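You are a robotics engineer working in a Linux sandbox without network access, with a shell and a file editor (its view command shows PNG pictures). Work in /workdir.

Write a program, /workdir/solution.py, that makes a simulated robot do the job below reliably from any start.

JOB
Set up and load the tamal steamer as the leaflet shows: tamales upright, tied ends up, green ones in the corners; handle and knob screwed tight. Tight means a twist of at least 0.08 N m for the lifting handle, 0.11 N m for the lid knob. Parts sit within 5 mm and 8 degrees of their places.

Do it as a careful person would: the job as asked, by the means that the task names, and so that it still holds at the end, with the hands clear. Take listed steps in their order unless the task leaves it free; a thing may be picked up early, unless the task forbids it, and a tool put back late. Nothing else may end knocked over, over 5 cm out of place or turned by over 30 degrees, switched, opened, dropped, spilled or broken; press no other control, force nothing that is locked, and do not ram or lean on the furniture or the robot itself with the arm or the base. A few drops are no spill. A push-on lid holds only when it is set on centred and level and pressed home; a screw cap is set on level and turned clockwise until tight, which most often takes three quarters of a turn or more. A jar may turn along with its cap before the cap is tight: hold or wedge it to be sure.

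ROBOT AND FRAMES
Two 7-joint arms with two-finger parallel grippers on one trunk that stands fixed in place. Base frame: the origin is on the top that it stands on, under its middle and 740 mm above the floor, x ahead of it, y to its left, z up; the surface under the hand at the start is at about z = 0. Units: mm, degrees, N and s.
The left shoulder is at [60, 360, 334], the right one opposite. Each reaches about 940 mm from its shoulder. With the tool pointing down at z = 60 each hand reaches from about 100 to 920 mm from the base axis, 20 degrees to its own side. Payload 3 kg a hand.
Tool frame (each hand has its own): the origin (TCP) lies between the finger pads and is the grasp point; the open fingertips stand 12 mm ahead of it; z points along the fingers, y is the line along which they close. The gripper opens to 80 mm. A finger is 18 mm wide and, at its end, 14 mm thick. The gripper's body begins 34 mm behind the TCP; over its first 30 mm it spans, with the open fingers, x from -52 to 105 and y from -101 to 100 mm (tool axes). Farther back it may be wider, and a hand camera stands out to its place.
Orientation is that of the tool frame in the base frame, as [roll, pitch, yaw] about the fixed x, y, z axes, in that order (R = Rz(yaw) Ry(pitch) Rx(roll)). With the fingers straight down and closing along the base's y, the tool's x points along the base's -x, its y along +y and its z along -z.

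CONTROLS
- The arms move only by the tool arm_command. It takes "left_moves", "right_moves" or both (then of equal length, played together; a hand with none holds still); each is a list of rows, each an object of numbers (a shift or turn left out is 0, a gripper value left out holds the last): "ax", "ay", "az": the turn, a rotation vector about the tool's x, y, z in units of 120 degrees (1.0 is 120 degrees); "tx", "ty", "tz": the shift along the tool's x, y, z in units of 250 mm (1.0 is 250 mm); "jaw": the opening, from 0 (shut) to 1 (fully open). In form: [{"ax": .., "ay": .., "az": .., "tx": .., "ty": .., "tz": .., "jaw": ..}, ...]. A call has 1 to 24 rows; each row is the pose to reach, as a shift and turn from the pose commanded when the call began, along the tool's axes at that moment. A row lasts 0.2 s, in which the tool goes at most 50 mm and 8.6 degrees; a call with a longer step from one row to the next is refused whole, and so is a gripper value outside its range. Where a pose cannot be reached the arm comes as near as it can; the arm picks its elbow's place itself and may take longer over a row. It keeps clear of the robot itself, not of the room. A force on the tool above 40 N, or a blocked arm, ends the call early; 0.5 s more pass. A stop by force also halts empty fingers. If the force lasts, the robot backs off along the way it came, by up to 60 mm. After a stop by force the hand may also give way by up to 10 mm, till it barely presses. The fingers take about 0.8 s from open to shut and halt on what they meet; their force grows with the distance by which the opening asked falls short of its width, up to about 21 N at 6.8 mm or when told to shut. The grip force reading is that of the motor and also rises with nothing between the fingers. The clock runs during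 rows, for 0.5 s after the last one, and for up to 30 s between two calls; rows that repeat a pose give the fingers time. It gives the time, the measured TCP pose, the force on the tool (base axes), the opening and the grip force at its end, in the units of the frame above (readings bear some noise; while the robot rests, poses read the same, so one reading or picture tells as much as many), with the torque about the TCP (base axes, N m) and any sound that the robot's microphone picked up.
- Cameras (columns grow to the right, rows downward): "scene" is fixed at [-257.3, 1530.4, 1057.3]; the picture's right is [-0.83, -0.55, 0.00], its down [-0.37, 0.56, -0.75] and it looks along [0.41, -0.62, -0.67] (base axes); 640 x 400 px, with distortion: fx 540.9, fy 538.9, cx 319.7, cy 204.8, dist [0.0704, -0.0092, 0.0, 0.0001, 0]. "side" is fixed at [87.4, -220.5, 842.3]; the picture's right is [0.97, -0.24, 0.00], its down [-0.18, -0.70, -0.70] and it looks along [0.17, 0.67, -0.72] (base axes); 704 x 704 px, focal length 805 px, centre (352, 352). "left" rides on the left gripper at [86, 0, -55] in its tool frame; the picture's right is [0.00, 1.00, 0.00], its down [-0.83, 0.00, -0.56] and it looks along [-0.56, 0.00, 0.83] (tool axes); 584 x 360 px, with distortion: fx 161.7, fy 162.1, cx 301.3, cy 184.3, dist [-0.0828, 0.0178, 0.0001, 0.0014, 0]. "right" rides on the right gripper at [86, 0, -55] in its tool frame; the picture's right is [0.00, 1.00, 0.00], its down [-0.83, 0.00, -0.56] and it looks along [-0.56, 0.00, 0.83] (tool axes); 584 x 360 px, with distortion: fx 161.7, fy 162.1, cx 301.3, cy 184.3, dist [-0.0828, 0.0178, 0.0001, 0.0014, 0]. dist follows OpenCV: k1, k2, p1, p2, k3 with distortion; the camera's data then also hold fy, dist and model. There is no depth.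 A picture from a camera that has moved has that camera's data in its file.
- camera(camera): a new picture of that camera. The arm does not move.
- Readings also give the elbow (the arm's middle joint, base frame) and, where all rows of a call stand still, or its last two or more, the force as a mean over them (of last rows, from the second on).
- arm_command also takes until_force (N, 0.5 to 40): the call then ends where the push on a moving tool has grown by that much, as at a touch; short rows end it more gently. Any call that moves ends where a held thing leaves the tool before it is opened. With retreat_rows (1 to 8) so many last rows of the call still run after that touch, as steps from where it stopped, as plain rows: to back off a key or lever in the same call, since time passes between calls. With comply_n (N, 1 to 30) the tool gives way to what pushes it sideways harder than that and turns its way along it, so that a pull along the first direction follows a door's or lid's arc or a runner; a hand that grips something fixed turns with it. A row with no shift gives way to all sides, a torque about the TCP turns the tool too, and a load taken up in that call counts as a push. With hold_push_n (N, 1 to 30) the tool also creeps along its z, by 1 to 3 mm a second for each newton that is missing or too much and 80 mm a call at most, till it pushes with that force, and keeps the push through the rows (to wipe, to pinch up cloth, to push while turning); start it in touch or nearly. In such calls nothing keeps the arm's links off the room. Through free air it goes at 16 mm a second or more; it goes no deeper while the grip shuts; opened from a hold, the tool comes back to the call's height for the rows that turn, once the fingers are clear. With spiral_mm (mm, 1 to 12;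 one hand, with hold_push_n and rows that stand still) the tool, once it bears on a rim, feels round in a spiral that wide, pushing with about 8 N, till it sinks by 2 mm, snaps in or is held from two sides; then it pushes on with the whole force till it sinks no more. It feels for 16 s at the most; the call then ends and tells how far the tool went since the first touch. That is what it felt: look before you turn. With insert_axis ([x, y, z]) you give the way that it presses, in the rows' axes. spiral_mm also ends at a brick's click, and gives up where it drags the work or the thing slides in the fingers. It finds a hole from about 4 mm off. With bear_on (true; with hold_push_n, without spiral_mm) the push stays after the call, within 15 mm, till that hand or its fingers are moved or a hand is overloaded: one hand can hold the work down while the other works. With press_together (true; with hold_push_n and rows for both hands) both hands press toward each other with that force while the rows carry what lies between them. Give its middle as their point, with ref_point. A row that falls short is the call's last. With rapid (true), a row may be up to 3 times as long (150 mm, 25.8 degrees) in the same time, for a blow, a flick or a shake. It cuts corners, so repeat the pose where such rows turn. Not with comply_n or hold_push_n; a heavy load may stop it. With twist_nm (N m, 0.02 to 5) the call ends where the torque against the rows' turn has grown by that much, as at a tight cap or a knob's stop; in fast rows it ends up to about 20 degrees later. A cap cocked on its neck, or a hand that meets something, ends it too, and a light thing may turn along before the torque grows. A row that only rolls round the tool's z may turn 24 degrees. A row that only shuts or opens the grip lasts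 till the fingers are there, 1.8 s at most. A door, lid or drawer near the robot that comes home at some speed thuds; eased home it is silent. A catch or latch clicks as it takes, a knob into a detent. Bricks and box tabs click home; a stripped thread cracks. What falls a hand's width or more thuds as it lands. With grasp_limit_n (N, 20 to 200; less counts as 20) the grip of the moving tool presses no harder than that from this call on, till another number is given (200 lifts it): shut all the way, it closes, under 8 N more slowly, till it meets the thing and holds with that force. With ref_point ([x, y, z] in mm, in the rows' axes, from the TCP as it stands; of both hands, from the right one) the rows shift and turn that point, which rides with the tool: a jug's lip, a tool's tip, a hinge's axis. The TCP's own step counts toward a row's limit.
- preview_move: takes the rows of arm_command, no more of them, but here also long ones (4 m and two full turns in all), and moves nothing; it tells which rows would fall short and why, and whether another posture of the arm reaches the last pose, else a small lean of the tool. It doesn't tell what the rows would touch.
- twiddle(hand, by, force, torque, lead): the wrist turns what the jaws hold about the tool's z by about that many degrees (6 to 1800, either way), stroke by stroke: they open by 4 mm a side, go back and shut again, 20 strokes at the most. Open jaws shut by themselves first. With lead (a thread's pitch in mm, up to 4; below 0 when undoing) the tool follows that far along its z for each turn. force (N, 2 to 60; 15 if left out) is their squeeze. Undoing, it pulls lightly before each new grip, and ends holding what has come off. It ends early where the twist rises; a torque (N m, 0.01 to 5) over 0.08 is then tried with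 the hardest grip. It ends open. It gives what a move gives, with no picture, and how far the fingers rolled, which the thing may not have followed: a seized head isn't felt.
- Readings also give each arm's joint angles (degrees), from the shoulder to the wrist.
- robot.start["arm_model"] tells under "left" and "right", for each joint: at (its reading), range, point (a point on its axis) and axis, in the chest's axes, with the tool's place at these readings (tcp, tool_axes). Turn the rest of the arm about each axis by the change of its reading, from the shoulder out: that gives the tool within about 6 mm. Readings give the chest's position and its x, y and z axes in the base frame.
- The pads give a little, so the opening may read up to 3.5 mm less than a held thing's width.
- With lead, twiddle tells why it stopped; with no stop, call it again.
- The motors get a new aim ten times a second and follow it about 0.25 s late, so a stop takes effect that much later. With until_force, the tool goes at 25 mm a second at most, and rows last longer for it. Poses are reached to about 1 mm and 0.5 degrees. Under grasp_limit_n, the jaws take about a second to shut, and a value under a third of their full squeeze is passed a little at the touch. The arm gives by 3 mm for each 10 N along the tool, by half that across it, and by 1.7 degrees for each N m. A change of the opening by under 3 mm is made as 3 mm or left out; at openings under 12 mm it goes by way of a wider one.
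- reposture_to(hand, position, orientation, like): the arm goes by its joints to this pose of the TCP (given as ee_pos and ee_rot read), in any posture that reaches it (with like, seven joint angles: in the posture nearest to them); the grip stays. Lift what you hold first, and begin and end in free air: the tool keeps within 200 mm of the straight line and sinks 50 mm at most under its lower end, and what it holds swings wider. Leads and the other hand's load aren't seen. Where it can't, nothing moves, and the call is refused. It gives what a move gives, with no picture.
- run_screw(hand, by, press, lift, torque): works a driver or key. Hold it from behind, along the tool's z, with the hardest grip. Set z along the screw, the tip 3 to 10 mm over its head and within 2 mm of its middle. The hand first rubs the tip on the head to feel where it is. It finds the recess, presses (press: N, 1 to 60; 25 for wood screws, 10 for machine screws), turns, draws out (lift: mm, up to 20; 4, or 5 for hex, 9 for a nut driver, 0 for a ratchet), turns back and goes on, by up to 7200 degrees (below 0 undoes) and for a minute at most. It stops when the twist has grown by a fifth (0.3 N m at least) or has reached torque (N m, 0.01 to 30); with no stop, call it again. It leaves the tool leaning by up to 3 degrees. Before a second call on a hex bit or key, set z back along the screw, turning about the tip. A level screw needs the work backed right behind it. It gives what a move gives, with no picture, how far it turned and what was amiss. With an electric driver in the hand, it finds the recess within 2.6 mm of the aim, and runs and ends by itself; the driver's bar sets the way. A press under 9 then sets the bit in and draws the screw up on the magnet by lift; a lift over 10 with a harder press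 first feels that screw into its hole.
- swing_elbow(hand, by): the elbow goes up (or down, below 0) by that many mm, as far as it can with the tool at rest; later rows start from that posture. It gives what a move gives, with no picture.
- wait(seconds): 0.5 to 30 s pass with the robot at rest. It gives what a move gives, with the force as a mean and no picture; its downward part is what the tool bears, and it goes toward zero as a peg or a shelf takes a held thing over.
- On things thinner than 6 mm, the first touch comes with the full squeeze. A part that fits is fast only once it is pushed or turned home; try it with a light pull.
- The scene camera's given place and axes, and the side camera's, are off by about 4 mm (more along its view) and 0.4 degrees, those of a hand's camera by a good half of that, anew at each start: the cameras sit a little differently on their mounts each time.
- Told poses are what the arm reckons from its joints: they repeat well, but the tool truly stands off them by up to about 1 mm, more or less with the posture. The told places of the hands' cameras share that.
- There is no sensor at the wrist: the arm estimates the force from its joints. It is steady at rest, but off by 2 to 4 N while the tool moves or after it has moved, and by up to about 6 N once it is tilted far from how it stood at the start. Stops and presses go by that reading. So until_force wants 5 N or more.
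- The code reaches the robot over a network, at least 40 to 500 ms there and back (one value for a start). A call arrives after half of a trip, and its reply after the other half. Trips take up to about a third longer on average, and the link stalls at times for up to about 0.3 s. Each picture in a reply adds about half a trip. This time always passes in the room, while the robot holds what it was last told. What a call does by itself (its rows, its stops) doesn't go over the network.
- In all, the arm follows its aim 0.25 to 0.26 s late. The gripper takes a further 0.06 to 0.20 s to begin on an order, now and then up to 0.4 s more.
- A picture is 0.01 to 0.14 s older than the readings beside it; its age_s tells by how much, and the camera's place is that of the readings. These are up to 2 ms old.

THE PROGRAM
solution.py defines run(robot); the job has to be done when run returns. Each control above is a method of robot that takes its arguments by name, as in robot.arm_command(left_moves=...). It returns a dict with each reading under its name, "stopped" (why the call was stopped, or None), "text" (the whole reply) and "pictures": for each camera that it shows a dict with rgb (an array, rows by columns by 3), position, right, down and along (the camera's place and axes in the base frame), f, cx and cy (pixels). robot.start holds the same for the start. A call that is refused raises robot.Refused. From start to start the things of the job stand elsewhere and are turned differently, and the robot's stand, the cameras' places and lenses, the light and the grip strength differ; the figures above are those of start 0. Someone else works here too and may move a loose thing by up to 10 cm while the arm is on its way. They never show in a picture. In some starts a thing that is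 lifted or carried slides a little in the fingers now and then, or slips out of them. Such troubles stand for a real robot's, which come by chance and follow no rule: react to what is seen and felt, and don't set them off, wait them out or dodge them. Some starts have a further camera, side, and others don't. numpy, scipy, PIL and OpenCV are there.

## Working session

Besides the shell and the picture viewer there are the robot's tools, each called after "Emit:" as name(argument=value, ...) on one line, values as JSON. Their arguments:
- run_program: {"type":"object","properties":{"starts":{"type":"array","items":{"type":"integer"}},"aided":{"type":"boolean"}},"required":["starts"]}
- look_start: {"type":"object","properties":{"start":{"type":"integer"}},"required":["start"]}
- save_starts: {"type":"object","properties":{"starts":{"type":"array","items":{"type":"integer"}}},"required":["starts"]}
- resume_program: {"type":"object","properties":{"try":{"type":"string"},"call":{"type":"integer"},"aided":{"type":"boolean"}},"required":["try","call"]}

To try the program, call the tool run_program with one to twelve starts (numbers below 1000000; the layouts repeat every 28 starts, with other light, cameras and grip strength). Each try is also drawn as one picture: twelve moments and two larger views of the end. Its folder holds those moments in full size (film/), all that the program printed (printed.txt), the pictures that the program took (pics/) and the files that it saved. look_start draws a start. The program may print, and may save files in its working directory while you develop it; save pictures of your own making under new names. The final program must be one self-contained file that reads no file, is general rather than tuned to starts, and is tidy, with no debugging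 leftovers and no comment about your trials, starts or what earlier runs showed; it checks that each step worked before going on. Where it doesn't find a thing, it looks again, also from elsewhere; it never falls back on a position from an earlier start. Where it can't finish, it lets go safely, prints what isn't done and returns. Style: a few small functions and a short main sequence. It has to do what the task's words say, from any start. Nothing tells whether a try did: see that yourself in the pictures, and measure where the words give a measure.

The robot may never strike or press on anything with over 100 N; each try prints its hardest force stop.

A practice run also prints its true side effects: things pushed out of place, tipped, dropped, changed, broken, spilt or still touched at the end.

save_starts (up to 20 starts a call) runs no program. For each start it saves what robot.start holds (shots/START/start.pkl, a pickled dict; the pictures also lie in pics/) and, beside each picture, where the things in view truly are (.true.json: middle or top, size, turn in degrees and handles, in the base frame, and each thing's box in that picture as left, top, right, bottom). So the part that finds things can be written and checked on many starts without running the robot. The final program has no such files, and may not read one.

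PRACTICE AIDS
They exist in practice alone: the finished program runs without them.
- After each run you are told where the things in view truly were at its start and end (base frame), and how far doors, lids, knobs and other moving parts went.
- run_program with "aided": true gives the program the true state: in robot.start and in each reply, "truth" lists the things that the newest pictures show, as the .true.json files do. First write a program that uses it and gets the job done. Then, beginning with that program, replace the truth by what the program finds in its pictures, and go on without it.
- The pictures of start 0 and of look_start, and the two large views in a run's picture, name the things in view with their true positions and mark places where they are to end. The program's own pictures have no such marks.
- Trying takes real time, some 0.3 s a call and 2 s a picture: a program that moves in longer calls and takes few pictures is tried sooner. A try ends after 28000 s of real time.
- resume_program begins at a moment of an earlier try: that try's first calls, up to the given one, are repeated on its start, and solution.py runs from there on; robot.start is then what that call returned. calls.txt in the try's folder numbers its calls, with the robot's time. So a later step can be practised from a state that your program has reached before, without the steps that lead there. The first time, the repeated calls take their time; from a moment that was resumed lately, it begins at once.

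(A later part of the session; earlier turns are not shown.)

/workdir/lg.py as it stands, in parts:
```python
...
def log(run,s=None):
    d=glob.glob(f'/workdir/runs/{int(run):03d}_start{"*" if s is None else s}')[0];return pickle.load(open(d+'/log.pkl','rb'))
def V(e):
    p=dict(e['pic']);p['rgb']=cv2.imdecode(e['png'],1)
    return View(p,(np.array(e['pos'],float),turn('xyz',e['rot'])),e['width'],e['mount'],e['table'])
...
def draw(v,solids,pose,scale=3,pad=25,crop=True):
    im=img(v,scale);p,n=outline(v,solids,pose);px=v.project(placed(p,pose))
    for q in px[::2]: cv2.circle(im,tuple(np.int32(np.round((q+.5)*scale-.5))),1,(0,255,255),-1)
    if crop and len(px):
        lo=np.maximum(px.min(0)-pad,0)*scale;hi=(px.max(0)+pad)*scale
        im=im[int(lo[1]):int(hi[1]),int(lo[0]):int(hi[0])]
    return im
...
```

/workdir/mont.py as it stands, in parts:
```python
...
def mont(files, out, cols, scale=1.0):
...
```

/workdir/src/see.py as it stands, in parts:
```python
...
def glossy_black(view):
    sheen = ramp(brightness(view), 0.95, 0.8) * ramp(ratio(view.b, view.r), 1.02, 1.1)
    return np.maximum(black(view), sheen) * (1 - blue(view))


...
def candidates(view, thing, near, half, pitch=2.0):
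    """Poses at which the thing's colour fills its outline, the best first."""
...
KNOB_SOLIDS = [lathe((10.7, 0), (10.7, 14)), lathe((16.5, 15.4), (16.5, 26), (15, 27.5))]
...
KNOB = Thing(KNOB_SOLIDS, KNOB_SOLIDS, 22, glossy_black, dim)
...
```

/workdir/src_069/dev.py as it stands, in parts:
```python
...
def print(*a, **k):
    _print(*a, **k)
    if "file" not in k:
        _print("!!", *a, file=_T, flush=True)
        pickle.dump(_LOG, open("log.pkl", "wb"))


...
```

Emit:
run_program(starts=[124,125,126,127,128,129,130,131,132,133,134,135])

```text
start 124: the program ran to its end; ended at 1224 s after 773 calls; force stops 0; side effects: none; picture: runs/070_start124/film.png
truly, at the start (base frame, mm): tamal steamer pot middle [363.0, 572.0, 49.0], turned -90.0 degrees; steaming rack middle [182.0, 940.0, 25.0], turned -95.0 degrees; silver divider middle [340.0, 734.0, 33.0], turned 0.0 degrees; red divider middle [340.0, 802.0, 33.0], turned 0.0 degrees; silver divider middle [340.0, 700.0, 33.0], turned 0.0 degrees; red divider middle [340.0, 768.0, 33.0], turned 0.0 degrees; banana-leaf tamal middle [422.0, 347.0, 28.0], turned -109.0 degrees; banana-leaf tamal middle [404.0, 284.0, 28.0], turned -104.0 degrees; banana-leaf tamal middle [384.0, 215.0, 28.0], turned -107.0 degrees; banana-leaf tamal middle [365.0, 151.0, 28.0], turned -102.0 degrees; corn-husk tamal middle [294.0, 390.0, 28.0], turned -103.0 degrees; corn-husk tamal middle [273.0, 318.0, 28.0], turned -108.0 degrees; corn-husk tamal middle [254.0, 254.0, 28.0], turned -105.0 degrees; corn-husk tamal middle [234.0, 182.0, 28.0], turned -110.0 degrees; domed steamer lid middle [578.0, 899.0, 34.0], turned -120.0 degrees; lifting handle middle [195.0, 780.0, 39.0], turned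 -90.0 degrees
truly, at the end (base frame, mm): tamal steamer pot middle [363.0, 572.0, 49.0], turned -90.0 degrees; steaming rack middle [363.0, 574.0, 29.0], turned -137.0 degrees; silver divider middle [340.0, 573.0, 51.0], turned 90.0 degrees; red divider middle [364.0, 597.0, 51.0], turned 0.0 degrees; silver divider middle [387.0, 574.0, 51.0], turned -90.0 degrees; red divider middle [364.0, 550.0, 51.0], turned 0.0 degrees; banana-leaf tamal middle [410.0, 527.0, 73.0], turned -90.0 degrees; banana-leaf tamal middle [320.0, 527.0, 73.0], turned -90.0 degrees; banana-leaf tamal middle [410.0, 619.0, 73.0], turned -90.0 degrees; banana-leaf tamal middle [319.0, 617.0, 73.0], turned -90.0 degrees; corn-husk tamal middle [412.0, 573.0, 73.0], turned -89.0 degrees; corn-husk tamal middle [365.0, 524.0, 73.0], turned 1.0 degrees; corn-husk tamal middle [365.0, 622.0, 73.0], turned 0.0 degrees; corn-husk tamal middle [317.0, 574.0, 73.0], turned -91.0 degrees; domed steamer lid middle [364.0, 572.0, 124.0], turned -119.0 degrees; lifting handle middle [363.0, 574.0, 81.0], turned -96.0 degrees
Trouble with a corn tamal: it slipped out of the fingers.
Trouble with a corn tamal: it slipped out of the fingers.
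Trouble with the knob: the grip missed.
Trouble with the knob: the grip missed.
Trouble with the knob: the grip missed.
Trouble with the knob: the grip missed.
Trouble with the knob: the grip missed.
Trouble with the knob: the wrist would come too near the wall.
Not done: the knob, tightening the knob

start 125: the program ran to its end; ended at 1186 s after 689 calls; force stops 0; side effects: none; picture: runs/070_start125/film.png
truly, at the start (base frame, mm): tamal steamer pot middle [299.0, 569.0, 49.0], turned -91.0 degrees; steaming rack middle [129.0, 919.0, 25.0], turned -81.0 degrees; silver divider middle [340.0, 734.0, 33.0], turned 0.0 degrees; red divider middle [340.0, 802.0, 33.0], turned 0.0 degrees; silver divider middle [340.0, 700.0, 33.0], turned 0.0 degrees; red divider middle [340.0, 768.0, 33.0], turned 0.0 degrees; banana-leaf tamal middle [367.0, 365.0, 28.0], turned -102.0 degrees; banana-leaf tamal middle [357.0, 300.0, 28.0], turned -97.0 degrees; banana-leaf tamal middle [346.0, 228.0, 28.0], turned -100.0 degrees; banana-leaf tamal middle [336.0, 163.0, 28.0], turned -95.0 degrees; corn-husk tamal middle [235.0, 391.0, 28.0], turned -96.0 degrees; corn-husk tamal middle [223.0, 317.0, 28.0], turned -101.0 degrees; corn-husk tamal middle [213.0, 251.0, 28.0], turned -98.0 degrees; corn-husk tamal middle [201.0, 177.0, 28.0], turned -103.0 degrees; domed steamer lid middle [561.0, 933.0, 34.0], turned -64.0 degrees; lifting handle middle [195.0, 780.0, 39.0], turned -90.0 degrees
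truly, at the end (base frame, mm): tamal steamer pot middle [344.0, 540.0, 49.0], turned -90.0 degrees; steaming rack middle [345.0, 540.0, 29.0], turned -102.0 degrees; silver divider middle [321.0, 540.0, 51.0], turned 90.0 degrees; red divider middle [344.0, 563.0, 51.0], turned 0.0 degrees; silver divider middle [368.0, 540.0, 51.0], turned 90.0 degrees; red divider middle [344.0, 517.0, 51.0], turned 0.0 degrees; banana-leaf tamal middle [389.0, 584.0, 73.0], turned -90.0 degrees; banana-leaf tamal middle [298.0, 584.0, 73.0], turned -90.0 degrees; corn-husk tamal middle [392.0, 540.0, 73.0], turned -90.0 degrees; corn-husk tamal middle [344.0, 490.0, 73.0], turned 0.0 degrees; corn-husk tamal middle [345.0, 587.0, 73.0], turned 0.0 degrees; corn-husk tamal middle [296.0, 540.0, 73.0], turned -90.0 degrees; domed steamer lid middle [346.0, 540.0, 124.0], turned -70.0 degrees; lifting handle middle [345.0, 540.0, 81.0], turned -88.0 degrees; lid knob middle [346.0, 540.0, 162.0], turned -94.0 degrees; leaflet middle [578.0, 539.0, 133.0], turned -85.0 degrees
The steamer is set up and loaded.

start 126: the program ran to its end; ended at 1252 s after 722 calls; force stops 0; side effects: none; picture: runs/070_start126/film.png
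truly, at the start (base frame, mm): tamal steamer pot middle [307.0, 540.0, 49.0], turned -89.0 degrees; steaming rack middle [187.0, 937.0, 25.0], turned -74.0 degrees; silver divider middle [340.0, 734.0, 33.0], turned 0.0 degrees; red divider middle [340.0, 802.0, 33.0], turned 0.0 degrees; silver divider middle [340.0, 700.0, 33.0], turned 0.0 degrees; red divider middle [340.0, 768.0, 33.0], turned 0.0 degrees; banana-leaf tamal middle [394.0, 359.0, 28.0], turned -93.0 degrees; banana-leaf tamal middle [395.0, 293.0, 28.0], turned -88.0 degrees; banana-leaf tamal middle [395.0, 221.0, 28.0], turned -91.0 degrees; banana-leaf tamal middle [396.0, 155.0, 28.0], turned -86.0 degrees; corn-husk tamal middle [259.0, 363.0, 28.0], turned -87.0 degrees; corn-husk tamal middle [260.0, 289.0, 28.0], turned -92.0 degrees; corn-husk tamal middle [260.0, 221.0, 28.0], turned -89.0 degrees; corn-husk tamal middle [261.0, 147.0, 28.0], turned -94.0 degrees; domed steamer lid middle [476.0, 940.0, 34.0], turned -92.0 degrees; lifting handle middle [195.0, 780.0, 39.0], turned -90.0 degrees
truly, at the end (base frame, mm): tamal steamer pot middle [307.0, 540.0, 49.0], turned -89.0 degrees; steaming rack middle [305.0, 540.0, 29.0], turned 65.0 degrees; silver divider middle [284.0, 540.0, 51.0], turned 90.0 degrees; red divider middle [307.0, 563.0, 51.0], turned 0.0 degrees; silver divider middle [331.0, 540.0, 51.0], turned 91.0 degrees; red divider middle [307.0, 517.0, 51.0], turned 0.0 degrees; banana-leaf tamal middle [352.0, 495.0, 73.0], turned -86.0 degrees; banana-leaf tamal middle [260.0, 495.0, 73.0], turned -89.0 degrees; banana-leaf tamal middle [351.0, 586.0, 73.0], turned -90.0 degrees; banana-leaf tamal middle [260.0, 587.0, 73.0], turned -90.0 degrees; corn-husk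 tamal middle [354.0, 542.0, 73.0], turned -90.0 degrees; corn-husk tamal middle [304.0, 492.0, 73.0], turned 1.0 degrees; corn-husk tamal middle [306.0, 588.0, 73.0], turned 0.0 degrees; corn-husk tamal middle [259.0, 541.0, 73.0], turned -90.0 degrees; domed steamer lid middle [307.0, 540.0, 124.0], turned -112.0 degrees; lifting handle middle [305.0, 540.0, 81.0], turned 82.0 degrees
Trouble with a green tamal: it slipped out of the fingers.
Trouble with a green tamal: it slipped out of the fingers.
Trouble with a corn tamal: it slipped out of the fingers.
The steamer is set up and loaded.

start 127: the program ran to its end; ended at 1195 s after 672 calls; force stops 1, the hardest at 40 N; side effects: none; picture: runs/070_start127/film.png
truly, at the start (base frame, mm): tamal steamer pot middle [352.0, 545.0, 49.0], turned -96.0 degrees; steaming rack middle [122.0, 912.0, 25.0], turned -63.0 degrees; silver divider middle [340.0, 734.0, 33.0], turned 0.0 degrees; red divider middle [340.0, 802.0, 33.0], turned 0.0 degrees; silver divider middle [340.0, 700.0, 33.0], turned 0.0 degrees; red divider middle [340.0, 768.0, 33.0], turned 0.0 degrees; banana-leaf tamal middle [354.0, 353.0, 28.0], turned -101.0 degrees; banana-leaf tamal middle [345.0, 288.0, 28.0], turned -96.0 degrees; banana-leaf tamal middle [335.0, 216.0, 28.0], turned -99.0 degrees; banana-leaf tamal middle [326.0, 151.0, 28.0], turned -94.0 degrees; corn-husk tamal middle [221.0, 376.0, 28.0], turned -95.0 degrees; corn-husk tamal middle [211.0, 303.0, 28.0], turned -100.0 degrees; corn-husk tamal middle [201.0, 236.0, 28.0], turned -97.0 degrees; corn-husk tamal middle [191.0, 162.0, 28.0], turned -102.0 degrees; domed steamer lid middle [454.0, 950.0, 34.0], turned -83.0 degrees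; lifting handle middle [195.0, 780.0, 39.0], turned -90.0 degrees
truly, at the end (base frame, mm): tamal steamer pot middle [354.0, 549.0, 49.0], turned -98.0 degrees; steaming rack middle [352.0, 551.0, 29.0], turned 50.0 degrees; silver divider middle [331.0, 554.0, 51.0], turned 82.0 degrees; red divider middle [358.0, 574.0, 51.0], turned -8.0 degrees; silver divider middle [377.0, 548.0, 51.0], turned 82.0 degrees; red divider middle [351.0, 527.0, 51.0], turned -8.0 degrees; banana-leaf tamal middle [392.0, 500.0, 73.0], turned -97.0 degrees; banana-leaf tamal middle [302.0, 510.0, 73.0], turned -97.0 degrees; banana-leaf tamal middle [403.0, 591.0, 73.0], turned -96.0 degrees; banana-leaf tamal middle [312.0, 603.0, 73.0], turned -97.0 degrees; corn-husk tamal middle [358.0, 601.0, 73.0], turned -7.0 degrees; corn-husk tamal middle [305.0, 558.0, 73.0], turned -97.0 degrees; domed steamer lid middle [354.0, 549.0, 124.0], turned -102.0 degrees; lifting handle middle [352.0, 551.0, 81.0], turned 55.0 degrees; lid knob middle [354.0, 549.0, 162.0], turned -38.0 degrees; leaflet middle [616.0, 593.0, 133.0], turned -93.0 degrees
The steamer is set up and loaded.

start 128: the program ran to its end; ended at 1216 s after 674 calls; force stops 0; side effects: none; picture: runs/070_start128/film.png
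truly, at the start (base frame, mm): tamal steamer pot middle [341.0, 548.0, 49.0], turned -85.0 degrees; steaming rack middle [209.0, 956.0, 25.0], turned -89.0 degrees; silver divider middle [340.0, 734.0, 33.0], turned 0.0 degrees; red divider middle [340.0, 802.0, 33.0], turned 0.0 degrees; silver divider middle [340.0, 700.0, 33.0], turned 0.0 degrees; red divider middle [340.0, 768.0, 33.0], turned 0.0 degrees; banana-leaf tamal middle [355.0, 368.0, 28.0], turned -81.0 degrees; banana-leaf tamal middle [368.0, 304.0, 28.0], turned -76.0 degrees; banana-leaf tamal middle [384.0, 233.0, 28.0], turned -79.0 degrees; banana-leaf tamal middle [397.0, 169.0, 28.0], turned -74.0 degrees; corn-husk tamal middle [222.0, 345.0, 28.0], turned -75.0 degrees; corn-husk tamal middle [237.0, 272.0, 28.0], turned -80.0 degrees; corn-husk tamal middle [251.0, 206.0, 28.0], turned -77.0 degrees; corn-husk tamal middle [267.0, 133.0, 28.0], turned -82.0 degrees; domed steamer lid middle [494.0, 956.0, 34.0], turned -108.0 degrees; lifting handle middle [195.0, 780.0, 39.0], turned -90.0 degrees
truly, at the end (base frame, mm): tamal steamer pot middle [342.0, 548.0, 49.0], turned -85.0 degrees; steaming rack middle [342.0, 547.0, 29.0], turned -132.0 degrees; silver divider middle [319.0, 545.0, 51.0], turned 95.0 degrees; red divider middle [341.0, 571.0, 51.0], turned 5.0 degrees; silver divider middle [366.0, 549.0, 51.0], turned 95.0 degrees; red divider middle [344.0, 523.0, 51.0], turned 5.0 degrees; banana-leaf tamal middle [389.0, 505.0, 73.0], turned -85.0 degrees; banana-leaf tamal middle [292.0, 588.0, 73.0], turned -86.0 degrees; corn-husk tamal middle [389.0, 549.0, 73.0], turned -86.0 degrees; corn-husk tamal middle [347.0, 498.0, 73.0], turned 5.0 degrees; corn-husk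 tamal middle [338.0, 594.0, 73.0], turned 5.0 degrees; corn-husk tamal middle [294.0, 542.0, 73.0], turned -85.0 degrees; domed steamer lid middle [343.0, 547.0, 124.0], turned -123.0 degrees; lifting handle middle [342.0, 547.0, 81.0], turned -102.0 degrees; lid knob middle [343.0, 547.0, 162.0], turned -55.0 degrees; leaflet middle [634.0, 542.0, 133.0], turned -87.0 degrees
The steamer is set up and loaded.

start 129: the program ran to its end; ended at 1404 s after 789 calls; force stops 0; side effects: none; picture: runs/070_start129/film.png
truly, at the start (base frame, mm): tamal steamer pot middle [338.0, 531.0, 49.0], turned -94.0 degrees; steaming rack middle [228.0, 933.0, 25.0], turned -108.0 degrees; silver divider middle [340.0, 734.0, 33.0], turned 0.0 degrees; red divider middle [340.0, 802.0, 33.0], turned 0.0 degrees; silver divider middle [340.0, 700.0, 33.0], turned 0.0 degrees; red divider middle [340.0, 768.0, 33.0], turned 0.0 degrees; banana-leaf tamal middle [406.0, 342.0, 28.0], turned -98.0 degrees; banana-leaf tamal middle [401.0, 277.0, 28.0], turned -93.0 degrees; banana-leaf tamal middle [394.0, 204.0, 28.0], turned -96.0 degrees; banana-leaf tamal middle [389.0, 139.0, 28.0], turned -91.0 degrees; corn-husk tamal middle [272.0, 359.0, 28.0], turned -92.0 degrees; corn-husk tamal middle [266.0, 285.0, 28.0], turned -97.0 degrees; corn-husk tamal middle [260.0, 218.0, 28.0], turned -94.0 degrees; corn-husk tamal middle [254.0, 144.0, 28.0], turned -99.0 degrees; domed steamer lid middle [473.0, 950.0, 34.0], turned -80.0 degrees; lifting handle middle [195.0, 780.0, 39.0], turned -90.0 degrees
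truly, at the end (base frame, mm): tamal steamer pot middle [340.0, 531.0, 49.0], turned -94.0 degrees; steaming rack middle [340.0, 530.0, 29.0], turned -150.0 degrees; silver divider middle [316.0, 532.0, 51.0], turned 86.0 degrees; red divider middle [341.0, 554.0, 51.0], turned -4.0 degrees; silver divider middle [363.0, 528.0, 51.0], turned 86.0 degrees; red divider middle [338.0, 507.0, 51.0], turned -4.0 degrees; banana-leaf tamal middle [380.0, 480.0, 73.0], turned -94.0 degrees; banana-leaf tamal middle [289.0, 487.0, 73.0], turned -94.0 degrees; banana-leaf tamal middle [387.0, 569.0, 73.0], turned -94.0 degrees; banana-leaf tamal middle [297.0, 577.0, 73.0], turned -94.0 degrees; corn-husk tamal middle [386.0, 526.0, 73.0], turned -95.0 degrees; corn-husk tamal middle [337.0, 480.0, 73.0], turned -4.0 degrees; corn-husk tamal middle [343.0, 576.0, 73.0], turned -4.0 degrees; corn-husk tamal middle [291.0, 534.0, 73.0], turned -94.0 degrees; domed steamer lid middle [341.0, 531.0, 124.0], turned -129.0 degrees; lifting handle middle [340.0, 530.0, 81.0], turned -101.0 degrees
Trouble with a silver divider: it does not go into its place.
The steamer is set up and loaded.

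start 130: the program ran to its end; ended at 1303 s after 656 calls; force stops 0; side effects: none; picture: runs/070_start130/film.png
truly, at the start (base frame, mm): tamal steamer pot middle [306.0, 556.0, 49.0], turned -82.0 degrees; steaming rack middle [208.0, 915.0, 25.0], turned -101.0 degrees; silver divider middle [340.0, 734.0, 33.0], turned 0.0 degrees; red divider middle [340.0, 802.0, 33.0], turned 0.0 degrees; silver divider middle [340.0, 700.0, 33.0], turned 0.0 degrees; red divider middle [340.0, 768.0, 33.0], turned 0.0 degrees; banana-leaf tamal middle [385.0, 368.0, 28.0], turned -97.0 degrees; banana-leaf tamal middle [380.0, 302.0, 28.0], turned -92.0 degrees; banana-leaf tamal middle [375.0, 230.0, 28.0], turned -95.0 degrees; banana-leaf tamal middle [370.0, 164.0, 28.0], turned -90.0 degrees; corn-husk tamal middle [251.0, 382.0, 28.0], turned -91.0 degrees; corn-husk tamal middle [245.0, 308.0, 28.0], turned -96.0 degrees; corn-husk tamal middle [241.0, 241.0, 28.0], turned -93.0 degrees; corn-husk tamal middle [235.0, 167.0, 28.0], turned -98.0 degrees; domed steamer lid middle [471.0, 937.0, 34.0], turned -94.0 degrees; lifting handle middle [195.0, 780.0, 39.0], turned -90.0 degrees
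truly, at the end (base frame, mm): tamal steamer pot middle [307.0, 557.0, 49.0], turned -83.0 degrees; steaming rack middle [307.0, 558.0, 29.0], turned -144.0 degrees; silver divider middle [284.0, 554.0, 51.0], turned 97.0 degrees; red divider middle [305.0, 581.0, 51.0], turned 7.0 degrees; silver divider middle [331.0, 560.0, 51.0], turned 97.0 degrees; red divider middle [310.0, 533.0, 51.0], turned 7.0 degrees; banana-leaf tamal middle [359.0, 517.0, 73.0], turned -83.0 degrees; banana-leaf tamal middle [269.0, 504.0, 73.0], turned -83.0 degrees; banana-leaf tamal middle [347.0, 607.0, 73.0], turned -84.0 degrees; banana-leaf tamal middle [256.0, 595.0, 73.0], turned -83.0 degrees; corn-husk tamal middle [355.0, 563.0, 73.0], turned -83.0 degrees; corn-husk tamal middle [314.0, 508.0, 73.0], turned 7.0 degrees; corn-husk tamal middle [302.0, 605.0, 73.0], turned 7.0 degrees; corn-husk tamal middle [260.0, 550.0, 73.0], turned -83.0 degrees; domed steamer lid middle [308.0, 558.0, 124.0], turned -109.0 degrees; lid knob middle [308.0, 558.0, 162.0], turned -95.0 degrees
The steamer is set up and loaded.

start 131: the program ran to its end; ended at 1112 s after 645 calls; force stops 0; side effects: none; picture: runs/070_start131/film.png
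truly, at the start (base frame, mm): tamal steamer pot middle [298.0, 583.0, 49.0], turned -85.0 degrees; steaming rack middle [266.0, 979.0, 25.0], turned -94.0 degrees; silver divider middle [340.0, 784.0, 33.0], turned 0.0 degrees; red divider middle [340.0, 852.0, 33.0], turned 0.0 degrees; silver divider middle [340.0, 750.0, 33.0], turned 0.0 degrees; red divider middle [340.0, 818.0, 33.0], turned 0.0 degrees; banana-leaf tamal middle [400.0, 381.0, 28.0], turned -97.0 degrees; banana-leaf tamal middle [396.0, 315.0, 28.0], turned -92.0 degrees; banana-leaf tamal middle [391.0, 243.0, 28.0], turned -95.0 degrees; banana-leaf tamal middle [387.0, 177.0, 28.0], turned -90.0 degrees; corn-husk tamal middle [266.0, 394.0, 28.0], turned -91.0 degrees; corn-husk tamal middle [261.0, 320.0, 28.0], turned -96.0 degrees; corn-husk tamal middle [257.0, 253.0, 28.0], turned -93.0 degrees; corn-husk tamal middle [252.0, 179.0, 28.0], turned -98.0 degrees; domed steamer lid middle [478.0, 1006.0, 34.0], turned -101.0 degrees; lifting handle middle [195.0, 830.0, 39.0], turned -90.0 degrees
truly, at the end (base frame, mm): tamal steamer pot middle [298.0, 583.0, 49.0], turned -85.0 degrees; steaming rack middle [297.0, 583.0, 29.0], turned -133.0 degrees; silver divider middle [275.0, 582.0, 51.0], turned 95.0 degrees; red divider middle [296.0, 606.0, 51.0], turned 4.0 degrees; silver divider middle [322.0, 585.0, 51.0], turned 95.0 degrees; red divider middle [300.0, 561.0, 51.0], turned 4.0 degrees; banana-leaf tamal middle [347.0, 541.0, 73.0], turned -86.0 degrees; banana-leaf tamal middle [256.0, 535.0, 73.0], turned -86.0 degrees; banana-leaf tamal middle [340.0, 632.0, 73.0], turned -86.0 degrees; banana-leaf tamal middle [250.0, 625.0, 73.0], turned -86.0 degrees;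 corn-husk tamal middle [345.0, 588.0, 73.0], turned -85.0 degrees; corn-husk tamal middle [301.0, 535.0, 73.0], turned 4.0 degrees; corn-husk tamal middle [294.0, 632.0, 73.0], turned 4.0 degrees; corn-husk tamal middle [249.0, 581.0, 73.0], turned -86.0 degrees; domed steamer lid middle [299.0, 584.0, 124.0], turned -101.0 degrees; lifting handle middle [297.0, 583.0, 81.0], turned -90.0 degrees
The steamer is set up and loaded.

start 132: the program ran to its end; ended at 1236 s after 688 calls; force stops 0; side effects: none; picture: runs/070_start132/film.png
truly, at the start (base frame, mm): tamal steamer pot middle [306.0, 554.0, 49.0], turned -80.0 degrees; steaming rack middle [302.0, 961.0, 25.0], turned -126.0 degrees; silver divider middle [340.0, 734.0, 33.0], turned 0.0 degrees; red divider middle [340.0, 802.0, 33.0], turned 0.0 degrees; silver divider middle [340.0, 700.0, 33.0], turned 0.0 degrees; red divider middle [340.0, 768.0, 33.0], turned 0.0 degrees; banana-leaf tamal middle [376.0, 353.0, 28.0], turned -90.0 degrees; banana-leaf tamal middle [379.0, 287.0, 28.0], turned -85.0 degrees; banana-leaf tamal middle [383.0, 215.0, 28.0], turned -88.0 degrees; banana-leaf tamal middle [387.0, 149.0, 28.0], turned -83.0 degrees; corn-husk tamal middle [241.0, 351.0, 28.0], turned -84.0 degrees; corn-husk tamal middle [245.0, 277.0, 28.0], turned -89.0 degrees; corn-husk tamal middle [249.0, 209.0, 28.0], turned -86.0 degrees; corn-husk tamal middle [253.0, 135.0, 28.0], turned -91.0 degrees; domed steamer lid middle [529.0, 851.0, 34.0], turned -90.0 degrees; lifting handle middle [195.0, 780.0, 39.0], turned -90.0 degrees
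truly, at the end (base frame, mm): tamal steamer pot middle [308.0, 556.0, 49.0], turned -80.0 degrees; steaming rack middle [308.0, 557.0, 29.0], turned -162.0 degrees; silver divider middle [284.0, 553.0, 51.0], turned 100.0 degrees; red divider middle [303.0, 580.0, 51.0], turned 10.0 degrees; silver divider middle [330.0, 561.0, 51.0], turned 100.0 degrees; red divider middle [312.0, 534.0, 51.0], turned 10.0 degrees; banana-leaf tamal middle [362.0, 518.0, 73.0], turned -81.0 degrees; banana-leaf tamal middle [273.0, 504.0, 73.0], turned -80.0 degrees; banana-leaf tamal middle [346.0, 607.0, 73.0], turned -81.0 degrees; banana-leaf tamal middle [257.0, 592.0, 73.0], turned -80.0 degrees; corn-husk tamal middle [357.0, 565.0, 73.0], turned -80.0 degrees; corn-husk tamal middle [315.0, 511.0, 73.0], turned 10.0 degrees; corn-husk tamal middle [299.0, 605.0, 73.0], turned 10.0 degrees; corn-husk tamal middle [261.0, 549.0, 73.0], turned -80.0 degrees; domed steamer lid middle [306.0, 557.0, 124.0], turned -80.0 degrees; lifting handle middle [308.0, 557.0, 81.0], turned -90.0 degrees
The steamer is set up and loaded.

start 133: the program ran to its end; ended at 1140 s after 692 calls; force stops 1, the hardest at 40 N; side effects: none; picture: runs/070_start133/film.png
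truly, at the start (base frame, mm): tamal steamer pot middle [291.0, 535.0, 49.0], turned -89.0 degrees; steaming rack middle [330.0, 966.0, 25.0], turned -100.0 degrees; silver divider middle [340.0, 734.0, 33.0], turned 0.0 degrees; red divider middle [340.0, 802.0, 33.0], turned 0.0 degrees; silver divider middle [340.0, 700.0, 33.0], turned 0.0 degrees; red divider middle [340.0, 768.0, 33.0], turned 0.0 degrees; banana-leaf tamal middle [402.0, 365.0, 28.0], turned -88.0 degrees; banana-leaf tamal middle [407.0, 300.0, 28.0], turned -83.0 degrees; banana-leaf tamal middle [414.0, 228.0, 28.0], turned -86.0 degrees; banana-leaf tamal middle [419.0, 162.0, 28.0], turned -81.0 degrees; corn-husk tamal middle [267.0, 359.0, 28.0], turned -82.0 degrees; corn-husk tamal middle [273.0, 285.0, 28.0], turned -87.0 degrees; corn-husk tamal middle [279.0, 218.0, 28.0], turned -84.0 degrees; corn-husk tamal middle [285.0, 144.0, 28.0], turned -89.0 degrees; domed steamer lid middle [534.0, 902.0, 34.0], turned -88.0 degrees; lifting handle middle [195.0, 780.0, 39.0], turned -90.0 degrees
truly, at the end (base frame, mm): tamal steamer pot middle [291.0, 534.0, 49.0], turned -89.0 degrees; steaming rack middle [292.0, 535.0, 29.0], turned -139.0 degrees; silver divider middle [268.0, 534.0, 51.0], turned 91.0 degrees; red divider middle [291.0, 559.0, 51.0], turned 1.0 degrees; silver divider middle [315.0, 535.0, 51.0], turned 91.0 degrees; red divider middle [291.0, 512.0, 51.0], turned 1.0 degrees; banana-leaf tamal middle [336.0, 580.0, 73.0], turned -90.0 degrees; banana-leaf tamal middle [245.0, 579.0, 73.0], turned -89.0 degrees; corn-husk tamal middle [339.0, 536.0, 73.0], turned -90.0 degrees; corn-husk tamal middle [289.0, 487.0, 73.0], turned 1.0 degrees; corn-husk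 tamal middle [288.0, 583.0, 73.0], turned 1.0 degrees; corn-husk tamal middle [244.0, 534.0, 73.0], turned -89.0 degrees; domed steamer lid middle [291.0, 536.0, 124.0], turned -87.0 degrees; lifting handle middle [292.0, 535.0, 81.0], turned -93.0 degrees; lid knob middle [291.0, 536.0, 162.0], turned -90.0 degrees; leaflet middle [632.0, 564.0, 133.0], turned -86.0 degrees
Trouble with a green tamal: the grip missed.
The steamer is set up and loaded.

start 134: the program ran to its end; ended at 1347 s after 723 calls; force stops 0; side effects: none; picture: runs/070_start134/film.png
truly, at the start (base frame, mm): tamal steamer pot middle [286.0, 547.0, 49.0], turned -91.0 degrees; steaming rack middle [195.0, 912.0, 25.0], turned -90.0 degrees; silver divider middle [340.0, 734.0, 33.0], turned 0.0 degrees; red divider middle [340.0, 802.0, 33.0], turned 0.0 degrees; silver divider middle [340.0, 700.0, 33.0], turned 0.0 degrees; red divider middle [340.0, 768.0, 33.0], turned 0.0 degrees; banana-leaf tamal middle [370.0, 386.0, 28.0], turned -92.0 degrees; banana-leaf tamal middle [371.0, 320.0, 28.0], turned -87.0 degrees; banana-leaf tamal middle [372.0, 248.0, 28.0], turned -90.0 degrees; banana-leaf tamal middle [373.0, 182.0, 28.0], turned -85.0 degrees; corn-husk tamal middle [235.0, 389.0, 28.0], turned -86.0 degrees; corn-husk tamal middle [236.0, 315.0, 28.0], turned -91.0 degrees; corn-husk tamal middle [237.0, 248.0, 28.0], turned -88.0 degrees; corn-husk tamal middle [238.0, 173.0, 28.0], turned -93.0 degrees; domed steamer lid middle [453.0, 963.0, 34.0], turned -84.0 degrees; lifting handle middle [195.0, 780.0, 39.0], turned -90.0 degrees
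truly, at the end (base frame, mm): tamal steamer pot middle [286.0, 547.0, 49.0], turned -92.0 degrees; steaming rack middle [286.0, 548.0, 29.0], turned -130.0 degrees; silver divider middle [263.0, 548.0, 51.0], turned 88.0 degrees; red divider middle [287.0, 572.0, 51.0], turned -1.0 degrees; silver divider middle [310.0, 548.0, 51.0], turned 88.0 degrees; red divider middle [285.0, 524.0, 51.0], turned -1.0 degrees; banana-leaf tamal middle [332.0, 502.0, 73.0], turned -91.0 degrees; banana-leaf tamal middle [240.0, 503.0, 73.0], turned -91.0 degrees; banana-leaf tamal middle [333.0, 592.0, 73.0], turned -91.0 degrees; banana-leaf tamal middle [242.0, 595.0, 73.0], turned -91.0 degrees; corn-husk tamal middle [334.0, 548.0, 73.0], turned -91.0 degrees; corn-husk tamal middle [286.0, 501.0, 73.0], turned -1.0 degrees; corn-husk tamal middle [287.0, 596.0, 73.0], turned -1.0 degrees; corn-husk tamal middle [239.0, 549.0, 73.0], turned -91.0 degrees; domed steamer lid middle [287.0, 548.0, 124.0], turned -107.0 degrees; lifting handle middle [286.0, 548.0, 81.0], turned -92.0 degrees
Trouble with a green tamal: it slipped out of the fingers.
Trouble with a green tamal: it slipped out of the fingers.
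Trouble with a corn tamal: it slipped out of the fingers.
The steamer is set up and loaded.

start 135: the program ran to its end; ended at 774 s after 455 calls; force stops 0; side effects: none; picture: runs/070_start135/film.png
truly, at the start (base frame, mm): tamal steamer pot middle [311.0, 566.0, 49.0], turned -92.0 degrees; steaming rack middle [264.0, 927.0, 25.0], turned -93.0 degrees; silver divider middle [340.0, 734.0, 33.0], turned 0.0 degrees; red divider middle [340.0, 802.0, 33.0], turned 0.0 degrees; silver divider middle [340.0, 700.0, 33.0], turned 0.0 degrees; red divider middle [340.0, 768.0, 33.0], turned 0.0 degrees; banana-leaf tamal middle [421.0, 356.0, 28.0], turned -108.0 degrees; banana-leaf tamal middle [404.0, 293.0, 28.0], turned -103.0 degrees; banana-leaf tamal middle [384.0, 223.0, 28.0], turned -106.0 degrees; banana-leaf tamal middle [367.0, 160.0, 28.0], turned -101.0 degrees; corn-husk tamal middle [292.0, 397.0, 28.0], turned -102.0 degrees; corn-husk tamal middle [272.0, 325.0, 28.0], turned -107.0 degrees; corn-husk tamal middle [255.0, 260.0, 28.0], turned -104.0 degrees; corn-husk tamal middle [235.0, 189.0, 28.0], turned -109.0 degrees; domed steamer lid middle [490.0, 939.0, 34.0], turned -79.0 degrees; lifting handle middle [195.0, 780.0, 39.0], turned -90.0 degrees
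truly, at the end (base frame, mm): tamal steamer pot middle [312.0, 569.0, 49.0], turned -93.0 degrees; steaming rack middle [310.0, 569.0, 29.0], turned 161.0 degrees; silver divider middle [289.0, 570.0, 51.0], turned 87.0 degrees; red divider middle [313.0, 593.0, 51.0], turned -3.0 degrees; silver divider middle [336.0, 568.0, 51.0], turned 87.0 degrees; red divider middle [311.0, 546.0, 51.0], turned -3.0 degrees; banana-leaf tamal middle [290.0, 456.0, 14.0], turned -105.0 degrees; banana-leaf tamal middle [263.0, 526.0, 73.0], turned -93.0 degrees; banana-leaf tamal middle [358.0, 612.0, 73.0], turned -93.0 degrees; banana-leaf tamal middle [268.0, 618.0, 73.0], turned -93.0 degrees; corn-husk tamal middle [288.0, 392.0, 28.0], turned -105.0 degrees; corn-husk tamal middle [272.0, 325.0, 28.0], turned -107.0 degrees; corn-husk tamal middle [255.0, 260.0, 28.0], turned -104.0 degrees; corn-husk tamal middle [235.0, 189.0, 28.0], turned -109.0 degrees; domed steamer lid middle [490.0, 939.0, 34.0], turned -79.0 degrees; lifting handle middle [310.0, 569.0, 81.0], turned -158.0 degrees
Trouble with a red divider: it slipped out of the fingers.
Trouble with a green tamal: it slipped out of the fingers.
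Trouble with a green tamal: the hand has no room at the tamal.
Trouble with a green tamal: the hand has no room at the tamal.
Trouble with a green tamal: the hand has no room at the tamal.
Trouble with a green tamal: the hand has no room at the tamal.
Trouble with a green tamal: the hand has no room at the tamal.
Not done: a green tamal, a corn tamal, a corn tamal, a corn tamal, a corn tamal, the lid, the knob, tightening the knob
```

```bash
cd /workdir; grep -H "# offered" runs/070_*/trace.txt | cut -c10-100; grep -H "# over" runs/070_*/trace.txt | cut -c10-100 | head -12; grep "passed its limit" runs/070_*/trace.txt | cut -c10-170; awk '/^== the knob/{f=1} f' runs/070_start124/trace.txt | grep -v " travel" | head -50 | cut -c1-150
```

```text
start124/trace.txt:   # offered [0.0, 0.0, 0.0]
start125/trace.txt:   # offered [0.0, 0.0, 0.0]
start126/trace.txt:   # offered [0.0, 0.0, 0.0]
start127/trace.txt:   # offered [0.0, 0.0, 0.0]
start128/trace.txt:   # offered [-0.56, 0.19, 1.5]
start129/trace.txt:   # offered [0.01, -0.14, 1.6]
start130/trace.txt:   # offered [0.0, 0.0, 0.0]
start131/trace.txt:   # offered [0.0, 0.0, 0.0]
start132/trace.txt:   # offered [0.33, 0.09, 1.5]
start133/trace.txt:   # offered [0.0, 0.0, 0.0]
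start134/trace.txt:   # offered [0.0, 0.0, 0.0]
start124/trace.txt:   # over [-0.89, 1.2] [1.03, 0.1, 14.6]
start124/trace.txt:   # over [-0.89, 1.2] [-0.17, 0.3, 12.3]
start124/trace.txt:   # over [-0.89, 1.2] [-0.17, 0.0, 11.6]
start125/trace.txt:   # over [0.66, -0.44] [-0.29, 0.07, 13.9]
start125/trace.txt:   # over [0.66, -0.44] [0.61, -0.03, 12.7]
start125/trace.txt:   # over [0.66, -0.44] [0.01, -0.53, 11.3]
start126/trace.txt:   # over [-0.68, 0.77] [0.25, -0.19, 14.2]
start126/trace.txt:   # over [-0.68, 0.77] [0.25, -0.19, 12.1]
start126/trace.txt:   # over [-0.68, 0.77] [0.35, -0.29, 11.2]
start127/trace.txt:   # over [-0.73, 1.23] [0.18, 0.4, 13.8]
start127/trace.txt:   # over [-0.73, 1.23] [-0.32, -0.4, 12.7]
start127/trace.txt:   # over [-0.73, 1.23] [0.58, 0.5, 11.6]
start127/trace.txt:1173 l twist_felt<stroke n2 353.7,549.9,168.4 y-76 l1 F -1.0,0.3,-0.4 T -0.01 w 32.4 31.6 q -3,-19,-34,164,-20,32,-94 stopped in row 2 (left h
start133/trace.txt:990 l lower<feel_lid n17 290.5,535.2,170.3 y-0 l0 F 2.4,-0.2,-1.1 T 0.11 w 0.0 0.2 q -6,-35,-41,173,-36,40,-13 stopped in row 15 (left hand): 
== the knob {}
   look 111
   look 112
   # close [107.7, 621.86, 0.0, 0.0]
1002 l jaws<take n1 108.3,621.8,80.0 y100 l25 F 0.4,-2.6,-0.2 T 0.1 w 52.5 0.0 q -48,0,-34,164,11,41,7
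1005 l lower<reach_round n5 107.7,621.5,23.9 y100 l25 F 1.0,-3.6,0.3 T 0.22 w 52.5 0.1 q -50,15,-27,160,30,33,-7
1007 l jaws<take n1 107.7,621.5,23.9 y100 l25 F 1.0,-3.6,0.3 T 0.21 w 32.5 35.8 q -50,16,-27,160,30,33,-7
1015 l lower<seat n9 182.6,942.5,24.6 y98 l25 F 0.4,-2.5,0.9 T 0.18 w 32.5 35.7 q -59,51,-26,92,30,69,0
1016 l jaws<release n1 182.6,942.5,24.6 y98 l25 F 0.4,-2.5,1.1 T 0.18 w 48.5 0.2 q -59,51,-26,92,30,69,0
   look 113
   # close [190.49, 920.22, 0.0, 0.0]
   look 114
   # close [190.45, 918.69, 0.0, 0.0]
1019 l jaws<take n1 190.2,920.4,79.7 y98 l0 F 1.3,-1.3,-0.9 T -0.02 w 52.4 0.1 q -44,33,-32,120,30,35,1
1022 l lower<reach_round n5 190.6,919.1,24.1 y98 l0 F -0.1,-2.4,0.4 T 0.17 w 52.4 0.1 q -48,40,-27,118,35,30,-2
1023 l jaws<take n1 190.2,918.6,24.1 y98 l-0 F 0.5,-1.8,-0.5 T 0.14 w 0.0 18.9 q -48,40,-27,118,35,30,-2
!! Trouble with the knob: the grip missed.
   # 
1024 l jaws<release n1 190.2,918.6,24.1 y98 l-0 F 0.5,-1.9,-0.5 T 0.14 w 10.0 0.1 q -48,40,-27,118,35,30,-2
1027 l recover n6 191.8,918.0,234.2 y98 l-0 F 1.0,-3.2,-0.6 T 0.05 w 10.0 0.2 q -35,15,-44,120,13,50,12
1028 l straighten_elbow<look_down n1 191.2,918.0,270.2 y98 l-0 F 0.6,-2.9,-1.6 T 0.1 w 10.0 0.2 q -34,11,-45,118,9,54,15
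   look 115
   # pot None
   # knob None
   look 116
   look 117
   look 118
   look 119
   look 120
   look 121
   look 122
   # stray [185.63, 945.92, 22.88, 78.02, 28.55, -23.82] 0.56 7
   look 123
   # close [192.86, 922.6, 0.0, 0.0]
   look 124
   # close [192.32, 919.98, 0.0, 0.0]
1070 l jaws<take n1 192.0,923.0,79.9 y98 l-0 F 0.7,-3.8,-0.9 T 0.14 w 52.0 0.1 q -85,28,8,121,-7,31,26
1072 l lower<reach_round n5 192.6,919.5,23.5 y98 l-0 F 0.9,-2.2,0.3 T 0.15 w 52.0 0.0 q -84,36,7,120,-10,25,28
1074 l jaws<take n1 192.5,919.5,23.4 y98 l-0 F 1.0,-2.2,0.2 T 0.16 w 0.0 27.7 q -85,36,7,120,-10,25,28
!! Trouble with the knob: the grip missed.
   # 
1075 l jaws<release n1 192.5,919.5,23.4 y98 l-0 F 0.9,-2.1,0.3 T 0.16 w 10.0 0.1 q -85,36,7,120,-10,25,28
1077 l recover n6 192.8,919.7,235.3 y98 l-0 F 0.7,-3.1,-1.8 T -0.02 w 10.0 0.2 q -85,11,9,119,-2,50,23
   look 125
   # pot None
   # knob None
   look 126
   look 127
   look 128
   look 129
```

View /workdir/runs/070_start124/film.png

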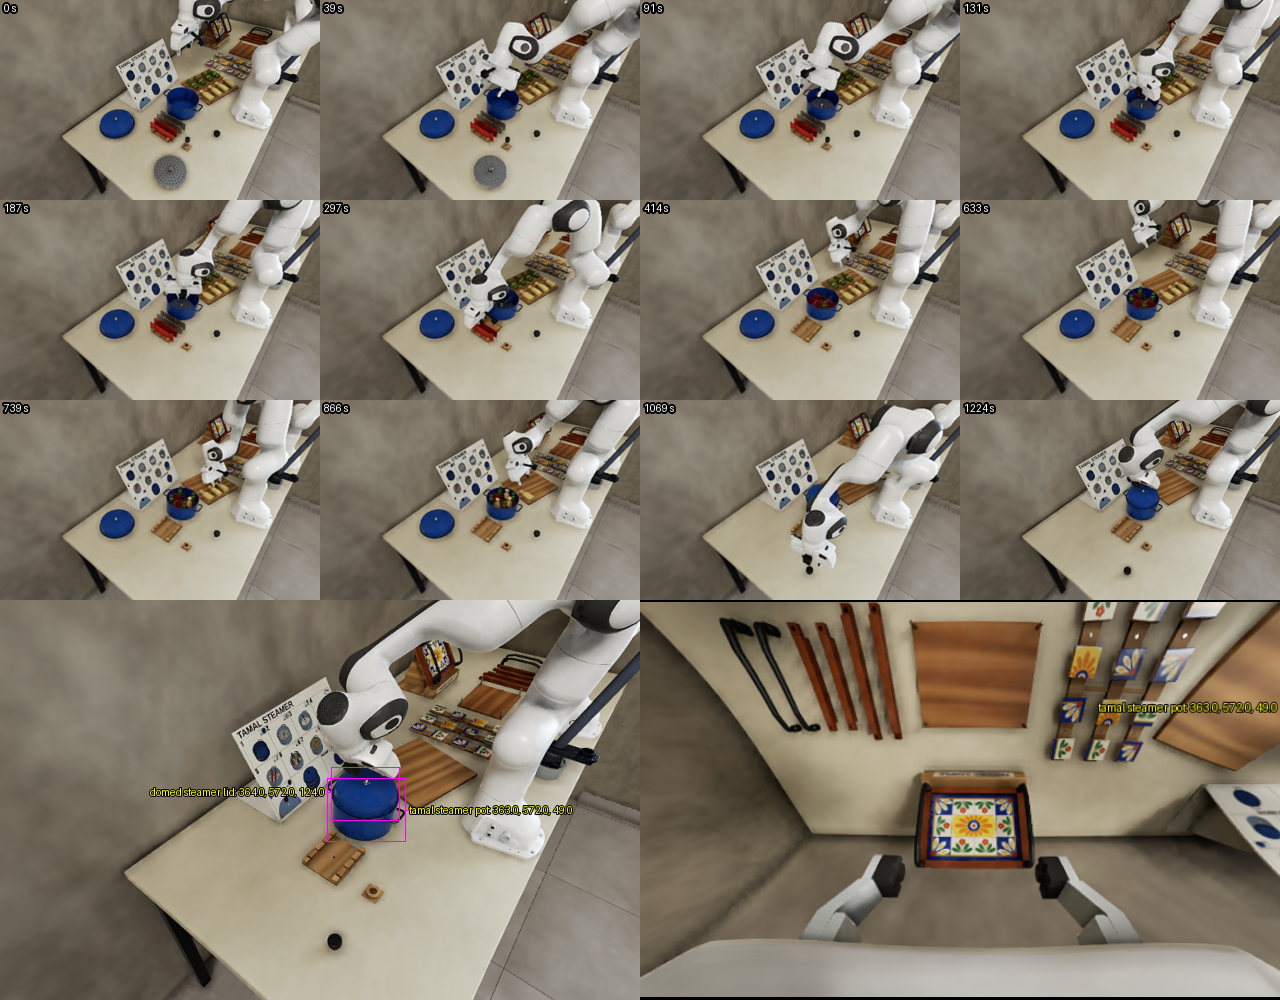

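```bash
cd /workdir; cat > k2.py <<'EOF'
from lg import *
L=log(70,124);ims=[]
for k,p in ((113,[190.49,920.22,0,0]),(114,[190.45,918.69,0,0])):
    v=V(L[k]);ims+=[draw(v,KNOB_SOLIDS,np.array(p),1.2,crop=False),cv2.resize(cv2.cvtColor(np.uint8(255*glossy_black(v)),cv2.COLOR_GRAY2BGR),None,fx=1.2,fy=1.2)]
    print(list(candidates(v,KNOB,np.array([182.6,942.5,0]),110)))
mont(ims,'v/a.png',2)
EOF
python3 k2.py
```

```text
[array([188.6, 926.5,   0. ,   0. ])]
[array([188.6, 924.5,   0. ,   0. ]), array([286.6, 832.5,   0. ,   0. ])]
```

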